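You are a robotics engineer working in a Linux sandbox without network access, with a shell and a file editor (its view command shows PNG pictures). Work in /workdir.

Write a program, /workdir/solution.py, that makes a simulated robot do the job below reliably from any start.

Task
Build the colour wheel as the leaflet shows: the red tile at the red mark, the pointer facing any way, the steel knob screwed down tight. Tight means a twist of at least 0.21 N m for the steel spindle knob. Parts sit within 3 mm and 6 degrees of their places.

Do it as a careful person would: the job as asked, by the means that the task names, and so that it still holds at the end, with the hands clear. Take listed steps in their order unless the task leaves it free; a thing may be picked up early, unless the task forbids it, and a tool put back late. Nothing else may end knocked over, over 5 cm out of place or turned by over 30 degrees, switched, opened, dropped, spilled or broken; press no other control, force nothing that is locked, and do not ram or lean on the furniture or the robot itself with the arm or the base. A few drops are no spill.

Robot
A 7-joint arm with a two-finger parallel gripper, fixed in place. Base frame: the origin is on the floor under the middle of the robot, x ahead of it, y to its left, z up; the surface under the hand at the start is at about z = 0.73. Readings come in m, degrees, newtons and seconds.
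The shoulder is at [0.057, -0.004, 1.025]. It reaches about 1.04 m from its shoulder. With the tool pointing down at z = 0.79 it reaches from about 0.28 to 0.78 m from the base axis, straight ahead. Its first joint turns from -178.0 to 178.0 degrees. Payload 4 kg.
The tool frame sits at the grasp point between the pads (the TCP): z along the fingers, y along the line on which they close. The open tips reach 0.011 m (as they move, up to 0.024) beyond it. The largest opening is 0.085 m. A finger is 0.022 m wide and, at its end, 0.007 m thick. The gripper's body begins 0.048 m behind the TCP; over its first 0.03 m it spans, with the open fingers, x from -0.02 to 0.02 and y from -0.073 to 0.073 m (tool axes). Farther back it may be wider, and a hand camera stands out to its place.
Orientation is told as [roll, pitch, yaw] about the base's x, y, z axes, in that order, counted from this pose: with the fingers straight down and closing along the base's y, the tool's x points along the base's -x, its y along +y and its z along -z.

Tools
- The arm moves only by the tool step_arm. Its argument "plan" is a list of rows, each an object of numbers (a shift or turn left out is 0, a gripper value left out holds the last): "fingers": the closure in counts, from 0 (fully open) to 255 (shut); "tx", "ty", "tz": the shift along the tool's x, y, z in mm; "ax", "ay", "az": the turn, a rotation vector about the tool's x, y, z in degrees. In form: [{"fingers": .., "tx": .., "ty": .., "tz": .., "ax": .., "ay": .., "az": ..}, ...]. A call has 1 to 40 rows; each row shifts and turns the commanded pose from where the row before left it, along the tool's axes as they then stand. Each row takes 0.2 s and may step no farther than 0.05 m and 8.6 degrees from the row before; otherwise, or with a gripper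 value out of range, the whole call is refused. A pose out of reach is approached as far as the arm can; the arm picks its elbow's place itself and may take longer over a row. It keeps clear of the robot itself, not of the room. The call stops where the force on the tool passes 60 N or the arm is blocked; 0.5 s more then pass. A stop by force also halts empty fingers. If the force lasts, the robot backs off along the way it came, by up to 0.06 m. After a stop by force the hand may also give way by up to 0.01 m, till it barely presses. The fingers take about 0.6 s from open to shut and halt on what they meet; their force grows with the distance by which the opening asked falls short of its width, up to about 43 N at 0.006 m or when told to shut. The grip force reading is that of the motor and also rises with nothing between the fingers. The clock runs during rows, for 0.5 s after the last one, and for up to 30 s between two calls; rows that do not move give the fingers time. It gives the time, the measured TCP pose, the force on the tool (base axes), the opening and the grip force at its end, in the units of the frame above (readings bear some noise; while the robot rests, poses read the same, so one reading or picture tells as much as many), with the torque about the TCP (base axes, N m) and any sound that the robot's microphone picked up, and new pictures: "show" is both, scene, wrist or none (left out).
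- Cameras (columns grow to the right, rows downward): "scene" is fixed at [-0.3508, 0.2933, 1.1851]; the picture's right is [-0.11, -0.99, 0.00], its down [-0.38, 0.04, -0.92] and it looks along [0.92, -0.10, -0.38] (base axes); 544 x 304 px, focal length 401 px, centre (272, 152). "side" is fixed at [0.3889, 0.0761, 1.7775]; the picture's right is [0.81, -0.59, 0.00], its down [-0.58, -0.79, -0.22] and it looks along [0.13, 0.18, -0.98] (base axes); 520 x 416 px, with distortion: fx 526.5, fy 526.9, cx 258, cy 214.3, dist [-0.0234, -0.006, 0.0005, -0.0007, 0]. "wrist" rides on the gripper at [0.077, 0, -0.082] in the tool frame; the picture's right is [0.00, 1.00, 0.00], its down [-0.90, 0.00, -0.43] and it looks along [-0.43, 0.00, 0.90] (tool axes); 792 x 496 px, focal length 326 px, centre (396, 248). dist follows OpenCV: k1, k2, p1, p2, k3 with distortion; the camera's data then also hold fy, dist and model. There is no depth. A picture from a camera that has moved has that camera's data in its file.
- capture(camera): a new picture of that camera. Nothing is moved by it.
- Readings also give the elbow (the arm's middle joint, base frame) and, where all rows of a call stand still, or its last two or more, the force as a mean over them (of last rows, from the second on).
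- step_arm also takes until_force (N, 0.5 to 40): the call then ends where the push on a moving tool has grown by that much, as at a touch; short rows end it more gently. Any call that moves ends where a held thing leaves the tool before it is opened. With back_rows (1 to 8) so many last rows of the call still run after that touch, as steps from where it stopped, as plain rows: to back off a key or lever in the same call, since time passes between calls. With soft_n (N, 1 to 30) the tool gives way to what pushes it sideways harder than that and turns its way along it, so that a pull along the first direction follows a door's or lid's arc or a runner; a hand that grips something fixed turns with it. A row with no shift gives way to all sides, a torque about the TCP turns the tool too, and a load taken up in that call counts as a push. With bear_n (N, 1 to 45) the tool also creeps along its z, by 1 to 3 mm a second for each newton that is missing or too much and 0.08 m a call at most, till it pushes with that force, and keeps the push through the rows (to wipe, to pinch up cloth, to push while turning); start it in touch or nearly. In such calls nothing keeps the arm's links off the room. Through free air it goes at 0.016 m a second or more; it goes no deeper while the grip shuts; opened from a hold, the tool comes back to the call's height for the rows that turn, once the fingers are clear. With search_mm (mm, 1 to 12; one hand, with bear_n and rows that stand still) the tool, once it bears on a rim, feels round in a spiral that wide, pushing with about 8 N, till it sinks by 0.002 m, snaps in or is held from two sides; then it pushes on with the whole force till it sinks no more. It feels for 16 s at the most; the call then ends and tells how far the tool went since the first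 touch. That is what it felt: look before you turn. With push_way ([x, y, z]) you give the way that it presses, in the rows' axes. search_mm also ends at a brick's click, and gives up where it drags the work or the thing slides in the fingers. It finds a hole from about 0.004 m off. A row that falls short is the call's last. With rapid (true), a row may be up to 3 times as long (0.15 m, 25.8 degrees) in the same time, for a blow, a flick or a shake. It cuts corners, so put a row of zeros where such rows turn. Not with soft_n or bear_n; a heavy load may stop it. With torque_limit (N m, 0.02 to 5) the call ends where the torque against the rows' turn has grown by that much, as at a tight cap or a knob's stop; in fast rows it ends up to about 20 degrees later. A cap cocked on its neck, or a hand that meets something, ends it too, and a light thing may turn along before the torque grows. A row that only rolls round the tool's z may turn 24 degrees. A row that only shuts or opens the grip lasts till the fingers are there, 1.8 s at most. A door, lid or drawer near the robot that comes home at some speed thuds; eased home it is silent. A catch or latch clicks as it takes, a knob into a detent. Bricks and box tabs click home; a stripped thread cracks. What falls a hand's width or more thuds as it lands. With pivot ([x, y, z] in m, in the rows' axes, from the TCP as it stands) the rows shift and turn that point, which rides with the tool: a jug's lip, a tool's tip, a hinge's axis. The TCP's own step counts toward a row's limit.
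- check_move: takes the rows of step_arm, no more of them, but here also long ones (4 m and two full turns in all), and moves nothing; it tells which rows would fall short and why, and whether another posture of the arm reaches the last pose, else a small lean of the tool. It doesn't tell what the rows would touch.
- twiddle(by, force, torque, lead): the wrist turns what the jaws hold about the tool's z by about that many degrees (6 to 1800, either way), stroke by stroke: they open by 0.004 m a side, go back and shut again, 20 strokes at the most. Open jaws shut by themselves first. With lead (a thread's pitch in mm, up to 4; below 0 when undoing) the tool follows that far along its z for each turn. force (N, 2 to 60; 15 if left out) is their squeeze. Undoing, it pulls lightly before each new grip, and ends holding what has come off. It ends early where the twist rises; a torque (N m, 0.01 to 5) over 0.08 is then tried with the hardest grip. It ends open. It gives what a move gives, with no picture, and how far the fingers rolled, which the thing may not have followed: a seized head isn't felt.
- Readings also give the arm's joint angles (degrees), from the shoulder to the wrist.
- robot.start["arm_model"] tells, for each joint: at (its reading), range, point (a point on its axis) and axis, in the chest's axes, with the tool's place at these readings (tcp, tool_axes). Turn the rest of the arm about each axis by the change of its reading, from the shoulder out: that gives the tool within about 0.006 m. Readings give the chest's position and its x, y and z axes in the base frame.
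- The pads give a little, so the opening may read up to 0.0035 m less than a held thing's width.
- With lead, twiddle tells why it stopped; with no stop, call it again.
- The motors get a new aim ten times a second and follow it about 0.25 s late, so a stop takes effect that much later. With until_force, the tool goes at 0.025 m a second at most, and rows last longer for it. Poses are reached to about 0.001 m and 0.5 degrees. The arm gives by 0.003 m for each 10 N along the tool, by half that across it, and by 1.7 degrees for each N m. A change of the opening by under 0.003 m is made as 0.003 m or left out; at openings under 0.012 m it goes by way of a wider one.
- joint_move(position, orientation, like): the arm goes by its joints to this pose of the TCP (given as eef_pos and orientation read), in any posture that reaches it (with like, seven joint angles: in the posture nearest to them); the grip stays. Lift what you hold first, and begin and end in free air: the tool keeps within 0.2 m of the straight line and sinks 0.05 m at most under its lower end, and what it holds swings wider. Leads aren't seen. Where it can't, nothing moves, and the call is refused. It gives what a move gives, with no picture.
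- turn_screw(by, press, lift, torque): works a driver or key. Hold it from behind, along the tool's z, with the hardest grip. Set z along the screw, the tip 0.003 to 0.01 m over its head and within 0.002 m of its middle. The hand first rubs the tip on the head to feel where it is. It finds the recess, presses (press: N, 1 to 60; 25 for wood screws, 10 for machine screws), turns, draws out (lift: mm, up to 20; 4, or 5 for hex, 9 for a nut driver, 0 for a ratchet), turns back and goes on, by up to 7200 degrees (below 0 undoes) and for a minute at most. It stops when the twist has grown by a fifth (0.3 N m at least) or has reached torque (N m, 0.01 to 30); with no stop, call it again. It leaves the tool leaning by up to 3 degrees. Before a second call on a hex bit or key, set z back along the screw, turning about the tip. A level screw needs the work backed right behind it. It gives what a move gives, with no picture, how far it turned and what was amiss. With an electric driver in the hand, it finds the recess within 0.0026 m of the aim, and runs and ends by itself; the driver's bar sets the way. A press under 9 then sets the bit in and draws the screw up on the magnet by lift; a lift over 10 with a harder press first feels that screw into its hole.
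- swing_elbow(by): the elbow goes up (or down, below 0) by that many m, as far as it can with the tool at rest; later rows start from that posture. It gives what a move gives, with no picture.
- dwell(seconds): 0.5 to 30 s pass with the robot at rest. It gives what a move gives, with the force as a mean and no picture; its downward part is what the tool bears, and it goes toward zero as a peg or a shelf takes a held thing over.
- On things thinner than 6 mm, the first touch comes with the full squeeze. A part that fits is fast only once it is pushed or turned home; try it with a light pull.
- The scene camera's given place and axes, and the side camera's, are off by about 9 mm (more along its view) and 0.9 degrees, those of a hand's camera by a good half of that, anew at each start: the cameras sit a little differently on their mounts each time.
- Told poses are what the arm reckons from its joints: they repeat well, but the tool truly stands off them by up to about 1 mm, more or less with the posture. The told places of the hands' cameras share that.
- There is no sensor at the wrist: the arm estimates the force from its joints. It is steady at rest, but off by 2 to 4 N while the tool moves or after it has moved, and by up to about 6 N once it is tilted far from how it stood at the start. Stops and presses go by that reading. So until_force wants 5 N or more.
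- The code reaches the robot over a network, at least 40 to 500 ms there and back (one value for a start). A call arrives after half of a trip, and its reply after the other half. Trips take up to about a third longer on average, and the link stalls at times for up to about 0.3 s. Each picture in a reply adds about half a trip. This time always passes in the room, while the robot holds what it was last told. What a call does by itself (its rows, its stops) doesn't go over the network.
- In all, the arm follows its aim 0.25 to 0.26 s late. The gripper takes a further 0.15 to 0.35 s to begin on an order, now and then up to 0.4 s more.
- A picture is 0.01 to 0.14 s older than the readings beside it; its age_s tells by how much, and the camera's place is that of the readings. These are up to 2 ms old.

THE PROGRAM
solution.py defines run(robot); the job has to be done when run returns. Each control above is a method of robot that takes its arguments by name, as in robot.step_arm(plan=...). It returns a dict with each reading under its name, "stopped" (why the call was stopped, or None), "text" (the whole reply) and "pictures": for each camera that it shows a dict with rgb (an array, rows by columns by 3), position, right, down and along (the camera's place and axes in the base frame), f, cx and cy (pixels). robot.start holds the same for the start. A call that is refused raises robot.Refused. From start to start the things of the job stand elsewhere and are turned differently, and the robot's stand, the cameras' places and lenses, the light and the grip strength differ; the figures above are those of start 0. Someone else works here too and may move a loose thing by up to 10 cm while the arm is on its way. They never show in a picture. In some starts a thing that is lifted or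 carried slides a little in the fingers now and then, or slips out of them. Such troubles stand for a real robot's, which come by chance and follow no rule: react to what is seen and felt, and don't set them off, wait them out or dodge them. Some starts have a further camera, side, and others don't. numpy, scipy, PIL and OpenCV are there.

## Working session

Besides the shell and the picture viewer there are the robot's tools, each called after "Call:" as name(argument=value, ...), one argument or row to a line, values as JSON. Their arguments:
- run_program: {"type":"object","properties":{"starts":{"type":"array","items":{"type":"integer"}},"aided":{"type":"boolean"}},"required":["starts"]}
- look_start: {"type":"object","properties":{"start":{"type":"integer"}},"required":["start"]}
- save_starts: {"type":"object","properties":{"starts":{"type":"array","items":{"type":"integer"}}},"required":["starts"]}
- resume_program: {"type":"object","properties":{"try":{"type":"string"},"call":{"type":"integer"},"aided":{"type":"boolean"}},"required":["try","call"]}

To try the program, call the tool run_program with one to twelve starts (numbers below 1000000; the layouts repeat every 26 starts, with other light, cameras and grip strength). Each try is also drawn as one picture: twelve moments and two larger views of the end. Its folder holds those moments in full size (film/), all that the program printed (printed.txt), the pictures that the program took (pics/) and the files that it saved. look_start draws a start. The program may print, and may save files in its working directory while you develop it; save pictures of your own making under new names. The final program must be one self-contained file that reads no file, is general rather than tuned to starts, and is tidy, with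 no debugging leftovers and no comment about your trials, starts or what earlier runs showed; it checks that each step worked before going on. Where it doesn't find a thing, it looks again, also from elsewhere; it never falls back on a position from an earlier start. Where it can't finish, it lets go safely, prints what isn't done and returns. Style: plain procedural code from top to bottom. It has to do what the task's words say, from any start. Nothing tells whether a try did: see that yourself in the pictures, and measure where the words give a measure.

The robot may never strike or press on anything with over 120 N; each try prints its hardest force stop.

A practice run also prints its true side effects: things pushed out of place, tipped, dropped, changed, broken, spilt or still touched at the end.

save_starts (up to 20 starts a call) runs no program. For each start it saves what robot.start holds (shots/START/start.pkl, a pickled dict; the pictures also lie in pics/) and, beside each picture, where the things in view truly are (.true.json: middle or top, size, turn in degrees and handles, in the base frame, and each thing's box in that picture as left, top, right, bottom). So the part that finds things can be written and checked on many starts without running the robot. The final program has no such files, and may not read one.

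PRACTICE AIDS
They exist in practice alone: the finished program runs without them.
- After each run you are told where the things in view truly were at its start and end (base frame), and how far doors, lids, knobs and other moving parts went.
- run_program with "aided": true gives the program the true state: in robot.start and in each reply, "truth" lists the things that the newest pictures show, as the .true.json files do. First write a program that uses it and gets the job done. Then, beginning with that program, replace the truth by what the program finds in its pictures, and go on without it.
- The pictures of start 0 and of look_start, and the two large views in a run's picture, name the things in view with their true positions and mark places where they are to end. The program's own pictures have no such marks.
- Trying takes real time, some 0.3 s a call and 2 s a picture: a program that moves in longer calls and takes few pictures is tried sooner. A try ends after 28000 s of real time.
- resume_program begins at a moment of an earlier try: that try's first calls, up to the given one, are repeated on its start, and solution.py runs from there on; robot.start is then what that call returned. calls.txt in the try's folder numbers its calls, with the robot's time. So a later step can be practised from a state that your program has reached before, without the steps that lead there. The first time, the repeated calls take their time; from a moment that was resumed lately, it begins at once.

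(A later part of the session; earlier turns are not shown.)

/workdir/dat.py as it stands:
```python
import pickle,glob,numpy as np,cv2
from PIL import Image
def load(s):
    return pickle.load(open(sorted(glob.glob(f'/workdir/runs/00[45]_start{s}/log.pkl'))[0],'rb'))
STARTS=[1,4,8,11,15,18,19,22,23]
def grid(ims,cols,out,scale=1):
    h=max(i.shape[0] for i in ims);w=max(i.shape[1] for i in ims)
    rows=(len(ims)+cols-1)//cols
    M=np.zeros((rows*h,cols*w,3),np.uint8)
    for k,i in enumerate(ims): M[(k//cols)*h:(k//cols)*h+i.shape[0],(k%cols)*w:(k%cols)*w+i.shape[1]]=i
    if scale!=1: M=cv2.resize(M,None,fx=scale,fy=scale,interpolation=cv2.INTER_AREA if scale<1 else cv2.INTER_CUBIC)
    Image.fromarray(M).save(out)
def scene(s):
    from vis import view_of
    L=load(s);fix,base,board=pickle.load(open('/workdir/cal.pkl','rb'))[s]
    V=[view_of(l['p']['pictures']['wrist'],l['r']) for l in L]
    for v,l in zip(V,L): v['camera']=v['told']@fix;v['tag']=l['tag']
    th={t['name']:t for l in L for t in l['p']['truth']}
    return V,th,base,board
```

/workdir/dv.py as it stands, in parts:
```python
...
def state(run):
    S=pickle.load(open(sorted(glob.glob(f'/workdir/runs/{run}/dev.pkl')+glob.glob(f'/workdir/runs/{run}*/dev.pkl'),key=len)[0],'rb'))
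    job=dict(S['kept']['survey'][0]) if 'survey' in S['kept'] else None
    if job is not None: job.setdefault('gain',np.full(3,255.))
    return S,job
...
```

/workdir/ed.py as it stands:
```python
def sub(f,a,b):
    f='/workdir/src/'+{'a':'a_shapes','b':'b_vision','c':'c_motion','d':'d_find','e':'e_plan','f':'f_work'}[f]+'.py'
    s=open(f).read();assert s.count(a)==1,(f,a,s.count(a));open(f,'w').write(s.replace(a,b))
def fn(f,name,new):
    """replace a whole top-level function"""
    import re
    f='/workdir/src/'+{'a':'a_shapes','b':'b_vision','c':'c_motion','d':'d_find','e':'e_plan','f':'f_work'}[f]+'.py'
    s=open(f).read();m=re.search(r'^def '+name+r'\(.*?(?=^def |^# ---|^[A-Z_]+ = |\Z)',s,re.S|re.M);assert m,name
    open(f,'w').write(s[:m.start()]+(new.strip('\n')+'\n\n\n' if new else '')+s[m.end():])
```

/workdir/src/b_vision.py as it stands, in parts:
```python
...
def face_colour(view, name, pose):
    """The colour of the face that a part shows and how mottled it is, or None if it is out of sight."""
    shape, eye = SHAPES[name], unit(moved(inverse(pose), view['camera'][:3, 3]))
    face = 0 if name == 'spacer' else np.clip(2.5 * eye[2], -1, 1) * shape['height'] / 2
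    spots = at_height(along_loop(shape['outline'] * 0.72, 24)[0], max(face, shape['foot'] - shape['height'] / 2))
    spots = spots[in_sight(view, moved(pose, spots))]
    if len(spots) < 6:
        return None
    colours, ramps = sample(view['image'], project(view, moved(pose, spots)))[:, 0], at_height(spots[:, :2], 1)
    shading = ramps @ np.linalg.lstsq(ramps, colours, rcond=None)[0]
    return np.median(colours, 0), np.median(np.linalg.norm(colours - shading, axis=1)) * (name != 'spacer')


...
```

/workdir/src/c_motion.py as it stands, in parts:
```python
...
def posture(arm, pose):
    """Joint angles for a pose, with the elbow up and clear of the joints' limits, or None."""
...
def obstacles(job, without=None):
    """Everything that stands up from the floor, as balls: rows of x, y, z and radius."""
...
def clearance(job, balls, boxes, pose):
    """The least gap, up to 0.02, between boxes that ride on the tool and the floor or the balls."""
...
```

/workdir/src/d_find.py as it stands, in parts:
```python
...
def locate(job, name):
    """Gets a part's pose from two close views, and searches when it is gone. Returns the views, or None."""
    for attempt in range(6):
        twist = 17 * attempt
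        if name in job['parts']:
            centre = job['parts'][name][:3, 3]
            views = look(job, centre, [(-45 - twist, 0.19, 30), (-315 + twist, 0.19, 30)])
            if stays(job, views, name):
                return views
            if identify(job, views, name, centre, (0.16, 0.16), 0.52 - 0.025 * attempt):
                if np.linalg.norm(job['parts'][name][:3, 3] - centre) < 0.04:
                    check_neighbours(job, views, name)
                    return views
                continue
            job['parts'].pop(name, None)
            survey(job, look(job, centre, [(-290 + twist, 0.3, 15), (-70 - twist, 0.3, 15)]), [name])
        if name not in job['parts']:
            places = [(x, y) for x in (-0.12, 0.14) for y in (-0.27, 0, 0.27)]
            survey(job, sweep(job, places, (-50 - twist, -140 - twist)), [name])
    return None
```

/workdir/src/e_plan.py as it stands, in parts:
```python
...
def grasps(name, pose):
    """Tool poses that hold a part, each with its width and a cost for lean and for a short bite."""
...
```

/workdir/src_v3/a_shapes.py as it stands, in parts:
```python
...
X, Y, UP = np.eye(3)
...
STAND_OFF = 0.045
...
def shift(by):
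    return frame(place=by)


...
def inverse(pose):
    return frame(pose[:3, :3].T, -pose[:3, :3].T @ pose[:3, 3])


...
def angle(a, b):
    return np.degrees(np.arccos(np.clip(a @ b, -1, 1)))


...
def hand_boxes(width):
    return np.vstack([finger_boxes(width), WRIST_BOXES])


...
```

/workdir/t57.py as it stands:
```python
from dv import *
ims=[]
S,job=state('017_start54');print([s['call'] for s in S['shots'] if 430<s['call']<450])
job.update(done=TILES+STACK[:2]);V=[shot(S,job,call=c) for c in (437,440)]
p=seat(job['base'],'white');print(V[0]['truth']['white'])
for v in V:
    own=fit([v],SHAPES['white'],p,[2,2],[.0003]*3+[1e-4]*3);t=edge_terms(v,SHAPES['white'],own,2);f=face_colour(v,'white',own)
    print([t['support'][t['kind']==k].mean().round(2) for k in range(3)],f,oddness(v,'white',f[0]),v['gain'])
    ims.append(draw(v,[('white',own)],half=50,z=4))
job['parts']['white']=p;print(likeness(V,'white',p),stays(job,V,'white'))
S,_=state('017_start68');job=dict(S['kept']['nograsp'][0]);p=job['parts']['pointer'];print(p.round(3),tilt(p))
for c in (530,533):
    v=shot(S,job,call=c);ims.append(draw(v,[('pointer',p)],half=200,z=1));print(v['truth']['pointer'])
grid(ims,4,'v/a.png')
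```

View /workdir/v/a.png

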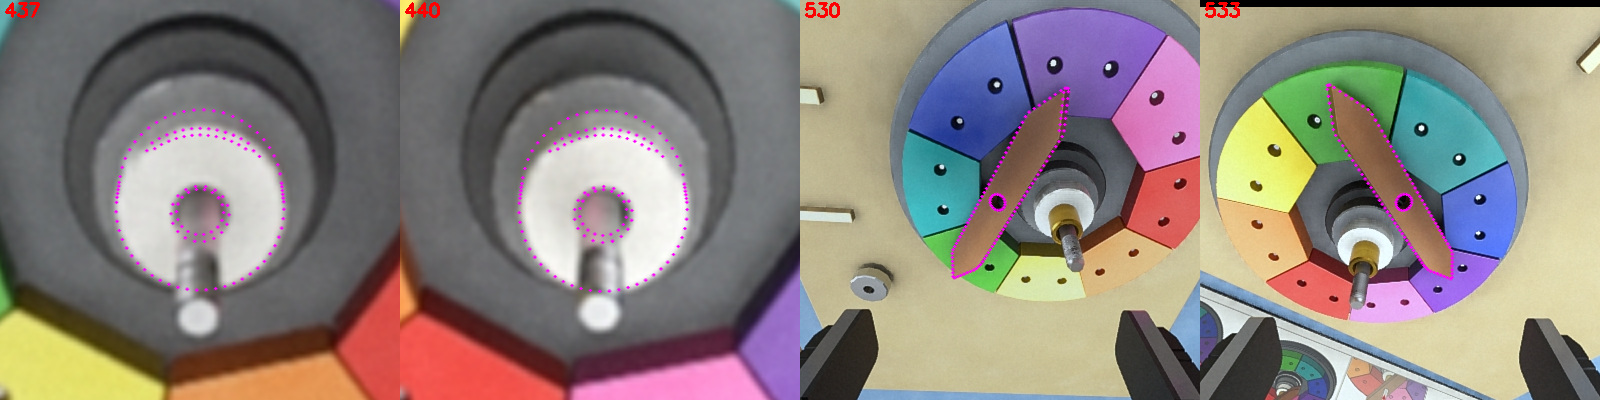

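```bash
cd /workdir && python - <<'E'
from ed import *
sub('b',"""    shading = ramps @ np.linalg.lstsq(ramps, colours, rcond=None)[0]
    return np.median(colours, 0), np.median(np.linalg.norm(colours - shading, axis=1)) * (name != 'spacer')
""","""    colour = np.median(colours, 0)
    typical = np.argsort(np.linalg.norm(colours - colour, axis=1))[:len(spots) * 4 // 5]
    shading = ramps @ np.linalg.lstsq(ramps[typical], colours[typical], rcond=None)[0]
    return colour, np.median(np.linalg.norm(colours - shading, axis=1)) * (name != 'spacer')
""")
sub('d',"0.52 - 0.025 * attempt","0.52 - 0.035 * attempt")
E
python t57.py | grep -A1 stays; cat > t58.py <<'E'
from dv import *
S,_=state('017_start68');job=dict(S['kept']['nograsp'][0]);name='pointer'
pose=job['parts'][name];balls=obstacles(job,name);arm=job['arm'];R=[]
for cost,tool,width in grasps(name,pose):
    approach = [tool @ shift(-UP * back) for back in (0, 0.02, STAND_OFF)]
    g=[min(clearance(job,balls,hand_boxes(width+.005)[k:k+1],p) for p in approach[:1]) for k in range(18)]
    R.append((min(g),int(np.argmin(g)),cost,(inverse(tool)@pose)[:3,3]*1000,angle(tool[:3,2],-UP),all(posture(arm, step) is not None for step in approach[::2])))
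for r in sorted(R,key=lambda r:-r[0])[:8]: print(r)
E
python t58.py
```

```text
 stays white [0.68 0.4  0.59 0.57 0.46] [0.552 0.297 0.785] 0
0.6471316264753688 True
(np.float64(-0.0005532427428870763), 0, np.float64(10.094206496019217), array([23.193,  0.   , 45.119]), np.float64(43.53845600404703), False)
(np.float64(-0.0005532427428870763), 7, np.float64(10.094206496019217), array([-23.193,  -0.   ,  45.119]), np.float64(43.53845600404703), True)
(np.float64(-0.0005532427428871873), 0, np.float64(8.062049008059237), array([34.274,  0.   , 35.066]), np.float64(31.54983341418942), False)
(np.float64(-0.0005532427428871873), 7, np.float64(8.062049008059237), array([-34.274,  -0.   ,  35.066]), np.float64(31.54983341418942), True)
(np.float64(-0.0005532427428871873), 0, np.float64(8.662049008059238), array([28.274,  0.   , 35.066]), np.float64(31.54983341418942), False)
(np.float64(-0.0005532427428871873), 7, np.float64(8.662049008059238), array([-28.274,  -0.   ,  35.066]), np.float64(31.54983341418942), True)
(np.float64(-0.0005532427428871873), 0, np.float64(9.348717417509786), array([26.129,  0.   , 40.292]), np.float64(37.02449452914946), False)
(np.float64(-0.0005532427428871873), 7, np.float64(9.348717417509786), array([-26.129,  -0.   ,  40.292]), np.float64(37.02449452914946), True)
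```

```bash
cd /workdir && for s in 65 55 69 73 77 78 86 101 89; do echo == $s; grep -v '^2' runs/017_start$s/dev.log | grep -v 'twiddle\|knob [-0-9]\|DONE\| hold \|INJECT\|\] t: \|first touch\|unseen spacer\| cpu \| insert \|heard: thud$' | cut -c3-130 | awk '{k=$0; sub(/^\[[0-9]+\] */,"",k); if(k!=p) print; p=k}' | tail -14; done; grep -h 'twiddle [Nt]\|  knob' runs/017_start{65,55,69}/dev.log | cut -c3-120 | sed 's/the twist at the wrist rose to the torque asked for/TWIST/'; grep -h 'twiddle the' runs/01[67]*/dev.log | awk '{printf "%s ", $15}'
```

```text
== 65
[86]  stays orange [0.18 0.21 0.2  0.22 0.18] err [-17.9   4.4  21.3] tilt 0/22
[412]  unseen white 0.22
[572]  check yellow 0.41
== 55
[125]  pre green 0.23 [ 0.2  0.2 -0.  -0.  -0.  -0. ]
[564]  check red 0.4
== 69
13 812 811] joints [  46.   57.  -12.   53.    0.   62. -132.] want [ 55.  67.   0.  36.  -0.  77. 167.]
[355]  seen white 0.55 err [ 0.6 -0.3 -0.7] tilt 26/26 []
006] joints [  38.   36.    9.   64.   -3.   82. -108.] want [ 32.  36.   0.  64.  -2.  81. 111.]
[419]  seen spacer 0.47 err [-76.6  14.2  -1.1] tilt 84/90 []
[428]  seen spacer 0.33 err [ 38.7 135.7  15.8] tilt 90/90 []
[485]  unseen pointer 0.35
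[594]  check yellow 0.44
== 73
[75]  enter orange True [ 0.   0.2 14.3  0.2  0.  -0.3] [0.8, 0.1, 0.8]
[93]  pre yellow 0.11 [-0. -0.  0.  0.  0.  0.]
== 77
[185]    text step_arm stopped in row 6: the held thing left the tool; the commanded pose is now the measured one
[208]  enter teal True [ 0.2 -0.2 14.8  0.   0.2 -0.4] [0.1, 2.0, -2.0]
== 78
[102]  pick failed yellow None [ 0.6  0.3 -0.6  0.1 -0.   0.1]
[372]  enter black True [ 0.6 -0.3 74.5  0.1 -0.2 -0.3] [-0.2, -0.8, 4.2]
== 86
[343]  seen grey 0.54 err [-0.1 -0.2 -0.6] tilt 23/20 []
[369]  pre grey 0.45 [ 0. -0. -0.  0. -0.  0.]
[482]  stays spacer [0.55 0.37 0.45 0.46 0.36] err [ 0.2 -0.9 -0.4] tilt 0/0
[588]  check yellow 0.43
== 101
11] joints [  10.   65.   12.   37.  -23.   67. -122.] want [  9.  69.   0.  33.  -5.  67. 161.]
[288]  enter pink True [ 0.4 -0.2 16.8 -0.2 -0.4  0.8] [-0.9, -0.1, 2.2]
[518]  check yellow 0.42
== 89
[51]  stays red [0.17 0.11 0.14 0.14 0.14] err [-0.  -0.1 30.2] tilt 0/0
[251]  enter pink True [ 1.2 -0.3 16.4  0.1  0.4 -0.1] [-0.3, 0.4, 3.0]
[273]  pre black 0.08 [ 0.  -0.2 -0.  -0.  -0.  -0. ]
[306]  unseen white 0.21
[349]  unseen grey 0.27
[425]    text step_arm heard: thud, thud, thud
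[434]  seen spacer 0.43 err [ -977.7 -2554.9   739. ] tilt 77/90 []
[467]  seen spacer 0.4 err [-1000.2 -2524.3   738.7] tilt 90/90 []
[500]  seen spacer 0.46 err [-1007.7 -2520.1   740.8] tilt 82/90 []
[533]  seen spacer 0.39 err [-1076.6 -2450.1   738.7] tilt 90/90 []
[565]  seen spacer 0.42 err [-1082.8 -2451.5   738.7] tilt 90/90 []
[573]  seen spacer 0.36 err [ -974.8 -2549.7   738.7] tilt 0/90 []
[551] twiddle None 900.0 [  0.2   0.1  -2.8   0.8  -0.4 179.9] [-0.05, 0.16, -0.14]
[552]   knob 153.0 [0.481, 0.297, 0.828]
[554] twiddle None 740.0 [ -1.5  -0.5  -2.7  -0.5   0.4 -20. ] [-0.18, 0.37, -0.07]
[555]   knob 135.0 [0.481, 0.297, 0.826]
[557] twiddle TWIST 541.0 [ -0.4  -0.   -2.2  -0.   -0.7 166.3] [0.07, 0
[558]   knob -57.0 [0.481, 0.297, 0.824]
[560] twiddle TWIST 1.0 [ 0.3  0.2 -0.2 -0.   0.2 -1.1] [-0.07, 0.32, -0
[561]   knob -57.0 [0.481, 0.297, 0.824]
[543] twiddle None 900.0 [  0.1   0.1  -2.    0.5  -0.6 179.1] [-0.08, -0.54, -0.14]
[544]   knob 120.0 [0.551, 0.297, 0.828]
[546] twiddle None 730.0 [  0.2   0.2  -2.6   0.5   0.3 -10.3] [0.06, -0.29, -0.03]
[547]   knob 110.0 [0.551, 0.297, 0.826]
[549] twiddle TWIST 540.0 [ -0.5   0.   -1.2  -0.6   0.1 168.8] [-0.03, 
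[550]   knob -82.0 [0.551, 0.297, 0.824]
[552] twiddle TWIST 2.0 [ 0.1  0.   0.   0.1 -0.2 -3.2] [-0.32, -0.18, -
[553]   knob -84.0 [0.551, 0.297, 0.824]
[574] twiddle None 900.0 [ -0.9  -0.3  -2.3  -0.9   0.1 180. ] [-0.09, -0.07, -0.14]
[575]   knob 85.0 [0.516, 0.403, 0.828]
[577] twiddle None 720.0 [-0.3  0.4 -2.4 -0.1  0.4 -0.1] [-0.12, -0.16, 0.01]
[578]   knob 86.0 [0.516, 0.403, 0.826]
[580] twiddle TWIST 553.0 [ -0.5  -0.1  -0.5   0.8  -0.2 142.4] [-0.32, 
[581]   knob -116.0 [0.516, 0.403, 0.824]
[583] twiddle TWIST 1.0 [-0.3 -0.1  0.6  0.1  0.1 -3.4] [-0.07, 0.05, -0
[584]   knob -116.0 [0.516, 0.403, 0.824]
373.0 2.0 541.0 1.0 502.0 1.0 373.0 2.0 578.0 1.0 553.0 0.0 383.0 1.0 501.0 57.0 373.0 1.0 373.0 2.0 383.0 1.0 540.0 2.0 541.0 1.0 553.0 1.0 11.0 383.0 1.0 541.0 1.0 382.0 1.0 
```

```bash
cd /workdir && ls && wc -l src/*.py && cat build.sh && cat dev_tail.py && cat ed.py
```

```text
__pycache__
build.sh
cal.pkl
cal2.pkl
cand.pkl
col.pkl
dat.py
det.py
dev_tail.py
dv.py
ed.py
kin.py
lg.sh
lib0.py
models.py
mont.py
o1.txt
o2.txt
pics
runs
sets.py
shots
solution.py
src
src_v1
src_v2
src_v3
start0
surv.pkl
surv2.pkl
t1.py
t10.py
t11.py
t12.py
t13.py
t14.py
t15.py
t16.py
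t17.py
t18.py
t19.py
t2.py
t20.py
t21.py
t22.py
t23.py
t24.py
t25.py
t26.py
t27.py
t28.py
t29.py
t3.py
t30.py
t31.py
t32.py
t33.py
t34.py
t35.py
t36.py
t37.py
t38.py
t39.py
t4.py
t40.py
t41.py
t42.py
t43.py
t44.py
t45.py
t46.py
t47.py
t48.py
t49.py
t4b.py
t5.py
t50.py
t51.py
t52.py
t53.py
t54.py
t55.py
t56.py
t57.py
t58.py
t6.py
t7.py
t8.py
t9.py
tr.py
v
vis.py
  231 src/a_shapes.py
  361 src/b_vision.py
  242 src/c_motion.py
  259 src/d_find.py
  128 src/e_plan.py
  253 src/f_work.py
 1474 total
#!/bin/bash
cd /workdir
if [ "$1" = final ]; then cat src/*.py | grep -v '#DEV' > solution.py; else cat src/*.py dev_tail.py > solution.py; fi
python -m py_compile solution.py && wc -l solution.py


# ---- development harness
import pickle, time, traceback, copy
_run = run
_LOG = []
_TRUTH = {}
def _key(n): return {'brass': 'spacer', 'steel': 'knob', 'wooden': 'pointer'}.get(n.split()[0], n.split()[0])
def log(*a, level=1):
    _LOG.append(f"{level} [{_STATE['calls']}] " + ' '.join(map(str, a)))
def mm(gap): return np.round(gap * np.repeat([1000, 57.3], 3), 1)
def versus(job, name, pose):
    if pose is None: return 'none'
    t = _TRUTH.get(name)
    if t is None: return f'at {np.round(pose[:3, 3], 3)} tilt {tilt(pose):.0f}'
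    return f"err {np.round((pose[:3, 3] - t['centre']) * 1000, 1)} tilt {tilt(pose):.0f}/{t['tilt']}"
def true_hold(job, back, pose):
    t = _TRUTH.get(job['held'])
    return None if t is None else (np.round((moved(back, np.array(t['centre'])) - pose[:3, 3]) * 1000, 1).tolist(), t['tilt'])
def keep(job, views, tag):
    _STATE['kept'][tag] = (copy.deepcopy({k: v for k, v in job.items() if k not in ('robot', 'reading')}), [v['number'] for v in views])
_STATE = dict(calls=0, kept={}, shots=[])
class _Robot:
    def __init__(s, robot): s.r = robot; s.start = robot.start; s.Refused = robot.Refused
    def __getattr__(s, name):
        def call(**k):
            _STATE['calls'] += 1
            drop = _DROP.pop('now', None) if name == 'step_arm' else None
            if drop:
                row = int(_RNG.integers(0, max(1, len(k['plan']) - 2)))
                plan = [dict(p) for p in k['plan'][:row + 3]]
                plan[row]['fingers'] = int(max(0, 255 * (1 - (drop[1] + 0.012) / FULL_OPENING)))
                s.r.step_arm(plan=plan)
                r = s.r.step_arm(plan=[{'fingers': 255}, {}, {}, {}])
                r['stopped'] = 'the held thing left the tool'
                _STATE['calls'] += 1
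                log('INJECT', drop[0], row, '/', len(k['plan']), r['eef_pos'], r['width'])
            else:
                r = getattr(s.r, name)(**k)
            for t in r.get('truth') or []: _TRUTH[_key(t['name'])] = t
            if r.get('pictures'):
                _STATE['shots'].append({k: v for k, v in r.items() if k != 'pictures'} | dict(call=_STATE['calls'], pictures={c: {k: v for k, v in p.items() if k != 'rgb'} | dict(jpg=cv2.imencode('.png', p['rgb'])[1]) for c, p in r['pictures'].items()}))
            extra = [l for l in r['text'].split('\n') if l.split(':')[0] not in ('t','eef_pos','orientation','ft_force','mean force','wrist_torque','width','finger_force','joint angles','elbow','chest position','chest axes','fingers rolled','strokes',"joints allow a turn about the tool's z of") and 'png' not in l and 'commanded pose now lies' not in l]
            if extra: log('   text', name, ' | '.join(extra)[:300])
            return r
        return call
_DROP = {}
_RNG = np.random.default_rng()
_RATE = 0.6
_route = route
def route(job, goal, margin):
    name = job['held']
    if name and name not in _DROP:
        _DROP[name] = True
        if _RNG.random() < _RATE * (1 if name in STACK else 0.35): _DROP['now'] = (name, job['held_width'])
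    return _route(job, goal, margin)
_view_of = view_of
def view_of(reading, mounting):
    return _view_of(reading, mounting) | dict(number=len(_STATE['shots']) - 1)
def run(robot):
    np.set_printoptions(suppress=True, linewidth=170)
    t0 = time.process_time()
    _LOG.clear(); _DROP.clear(); _TRUTH.clear(); _STATE.update(calls=0, kept={}, shots=[])
    try:
        _run(_Robot(robot))
    except Exception:
        log(traceback.format_exc(), level=0)
        print('CRASH')
    log('cpu', round(time.process_time() - t0), 'pictures', len(_STATE['shots']))
    open('dev.log', 'w').write('\n'.join(_LOG) + '\n')
    pickle.dump(_STATE, open('dev.pkl', 'wb'))
def sub(f,a,b):
    f='/workdir/src/'+{'a':'a_shapes','b':'b_vision','c':'c_motion','d':'d_find','e':'e_plan','f':'f_work'}[f]+'.py'
    s=open(f).read();assert s.count(a)==1,(f,a,s.count(a));open(f,'w').write(s.replace(a,b))
def fn(f,name,new):
    """replace a whole top-level function"""
    import re
    f='/workdir/src/'+{'a':'a_shapes','b':'b_vision','c':'c_motion','d':'d_find','e':'e_plan','f':'f_work'}[f]+'.py'
    s=open(f).read();m=re.search(r'^def '+name+r'\(.*?(?=^def |^# ---|^[A-Z_]+ = |\Z)',s,re.S|re.M);assert m,name
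    open(f,'w').write(s[:m.start()]+(new.strip('\n')+'\n\n\n' if new else '')+s[m.end():])
```

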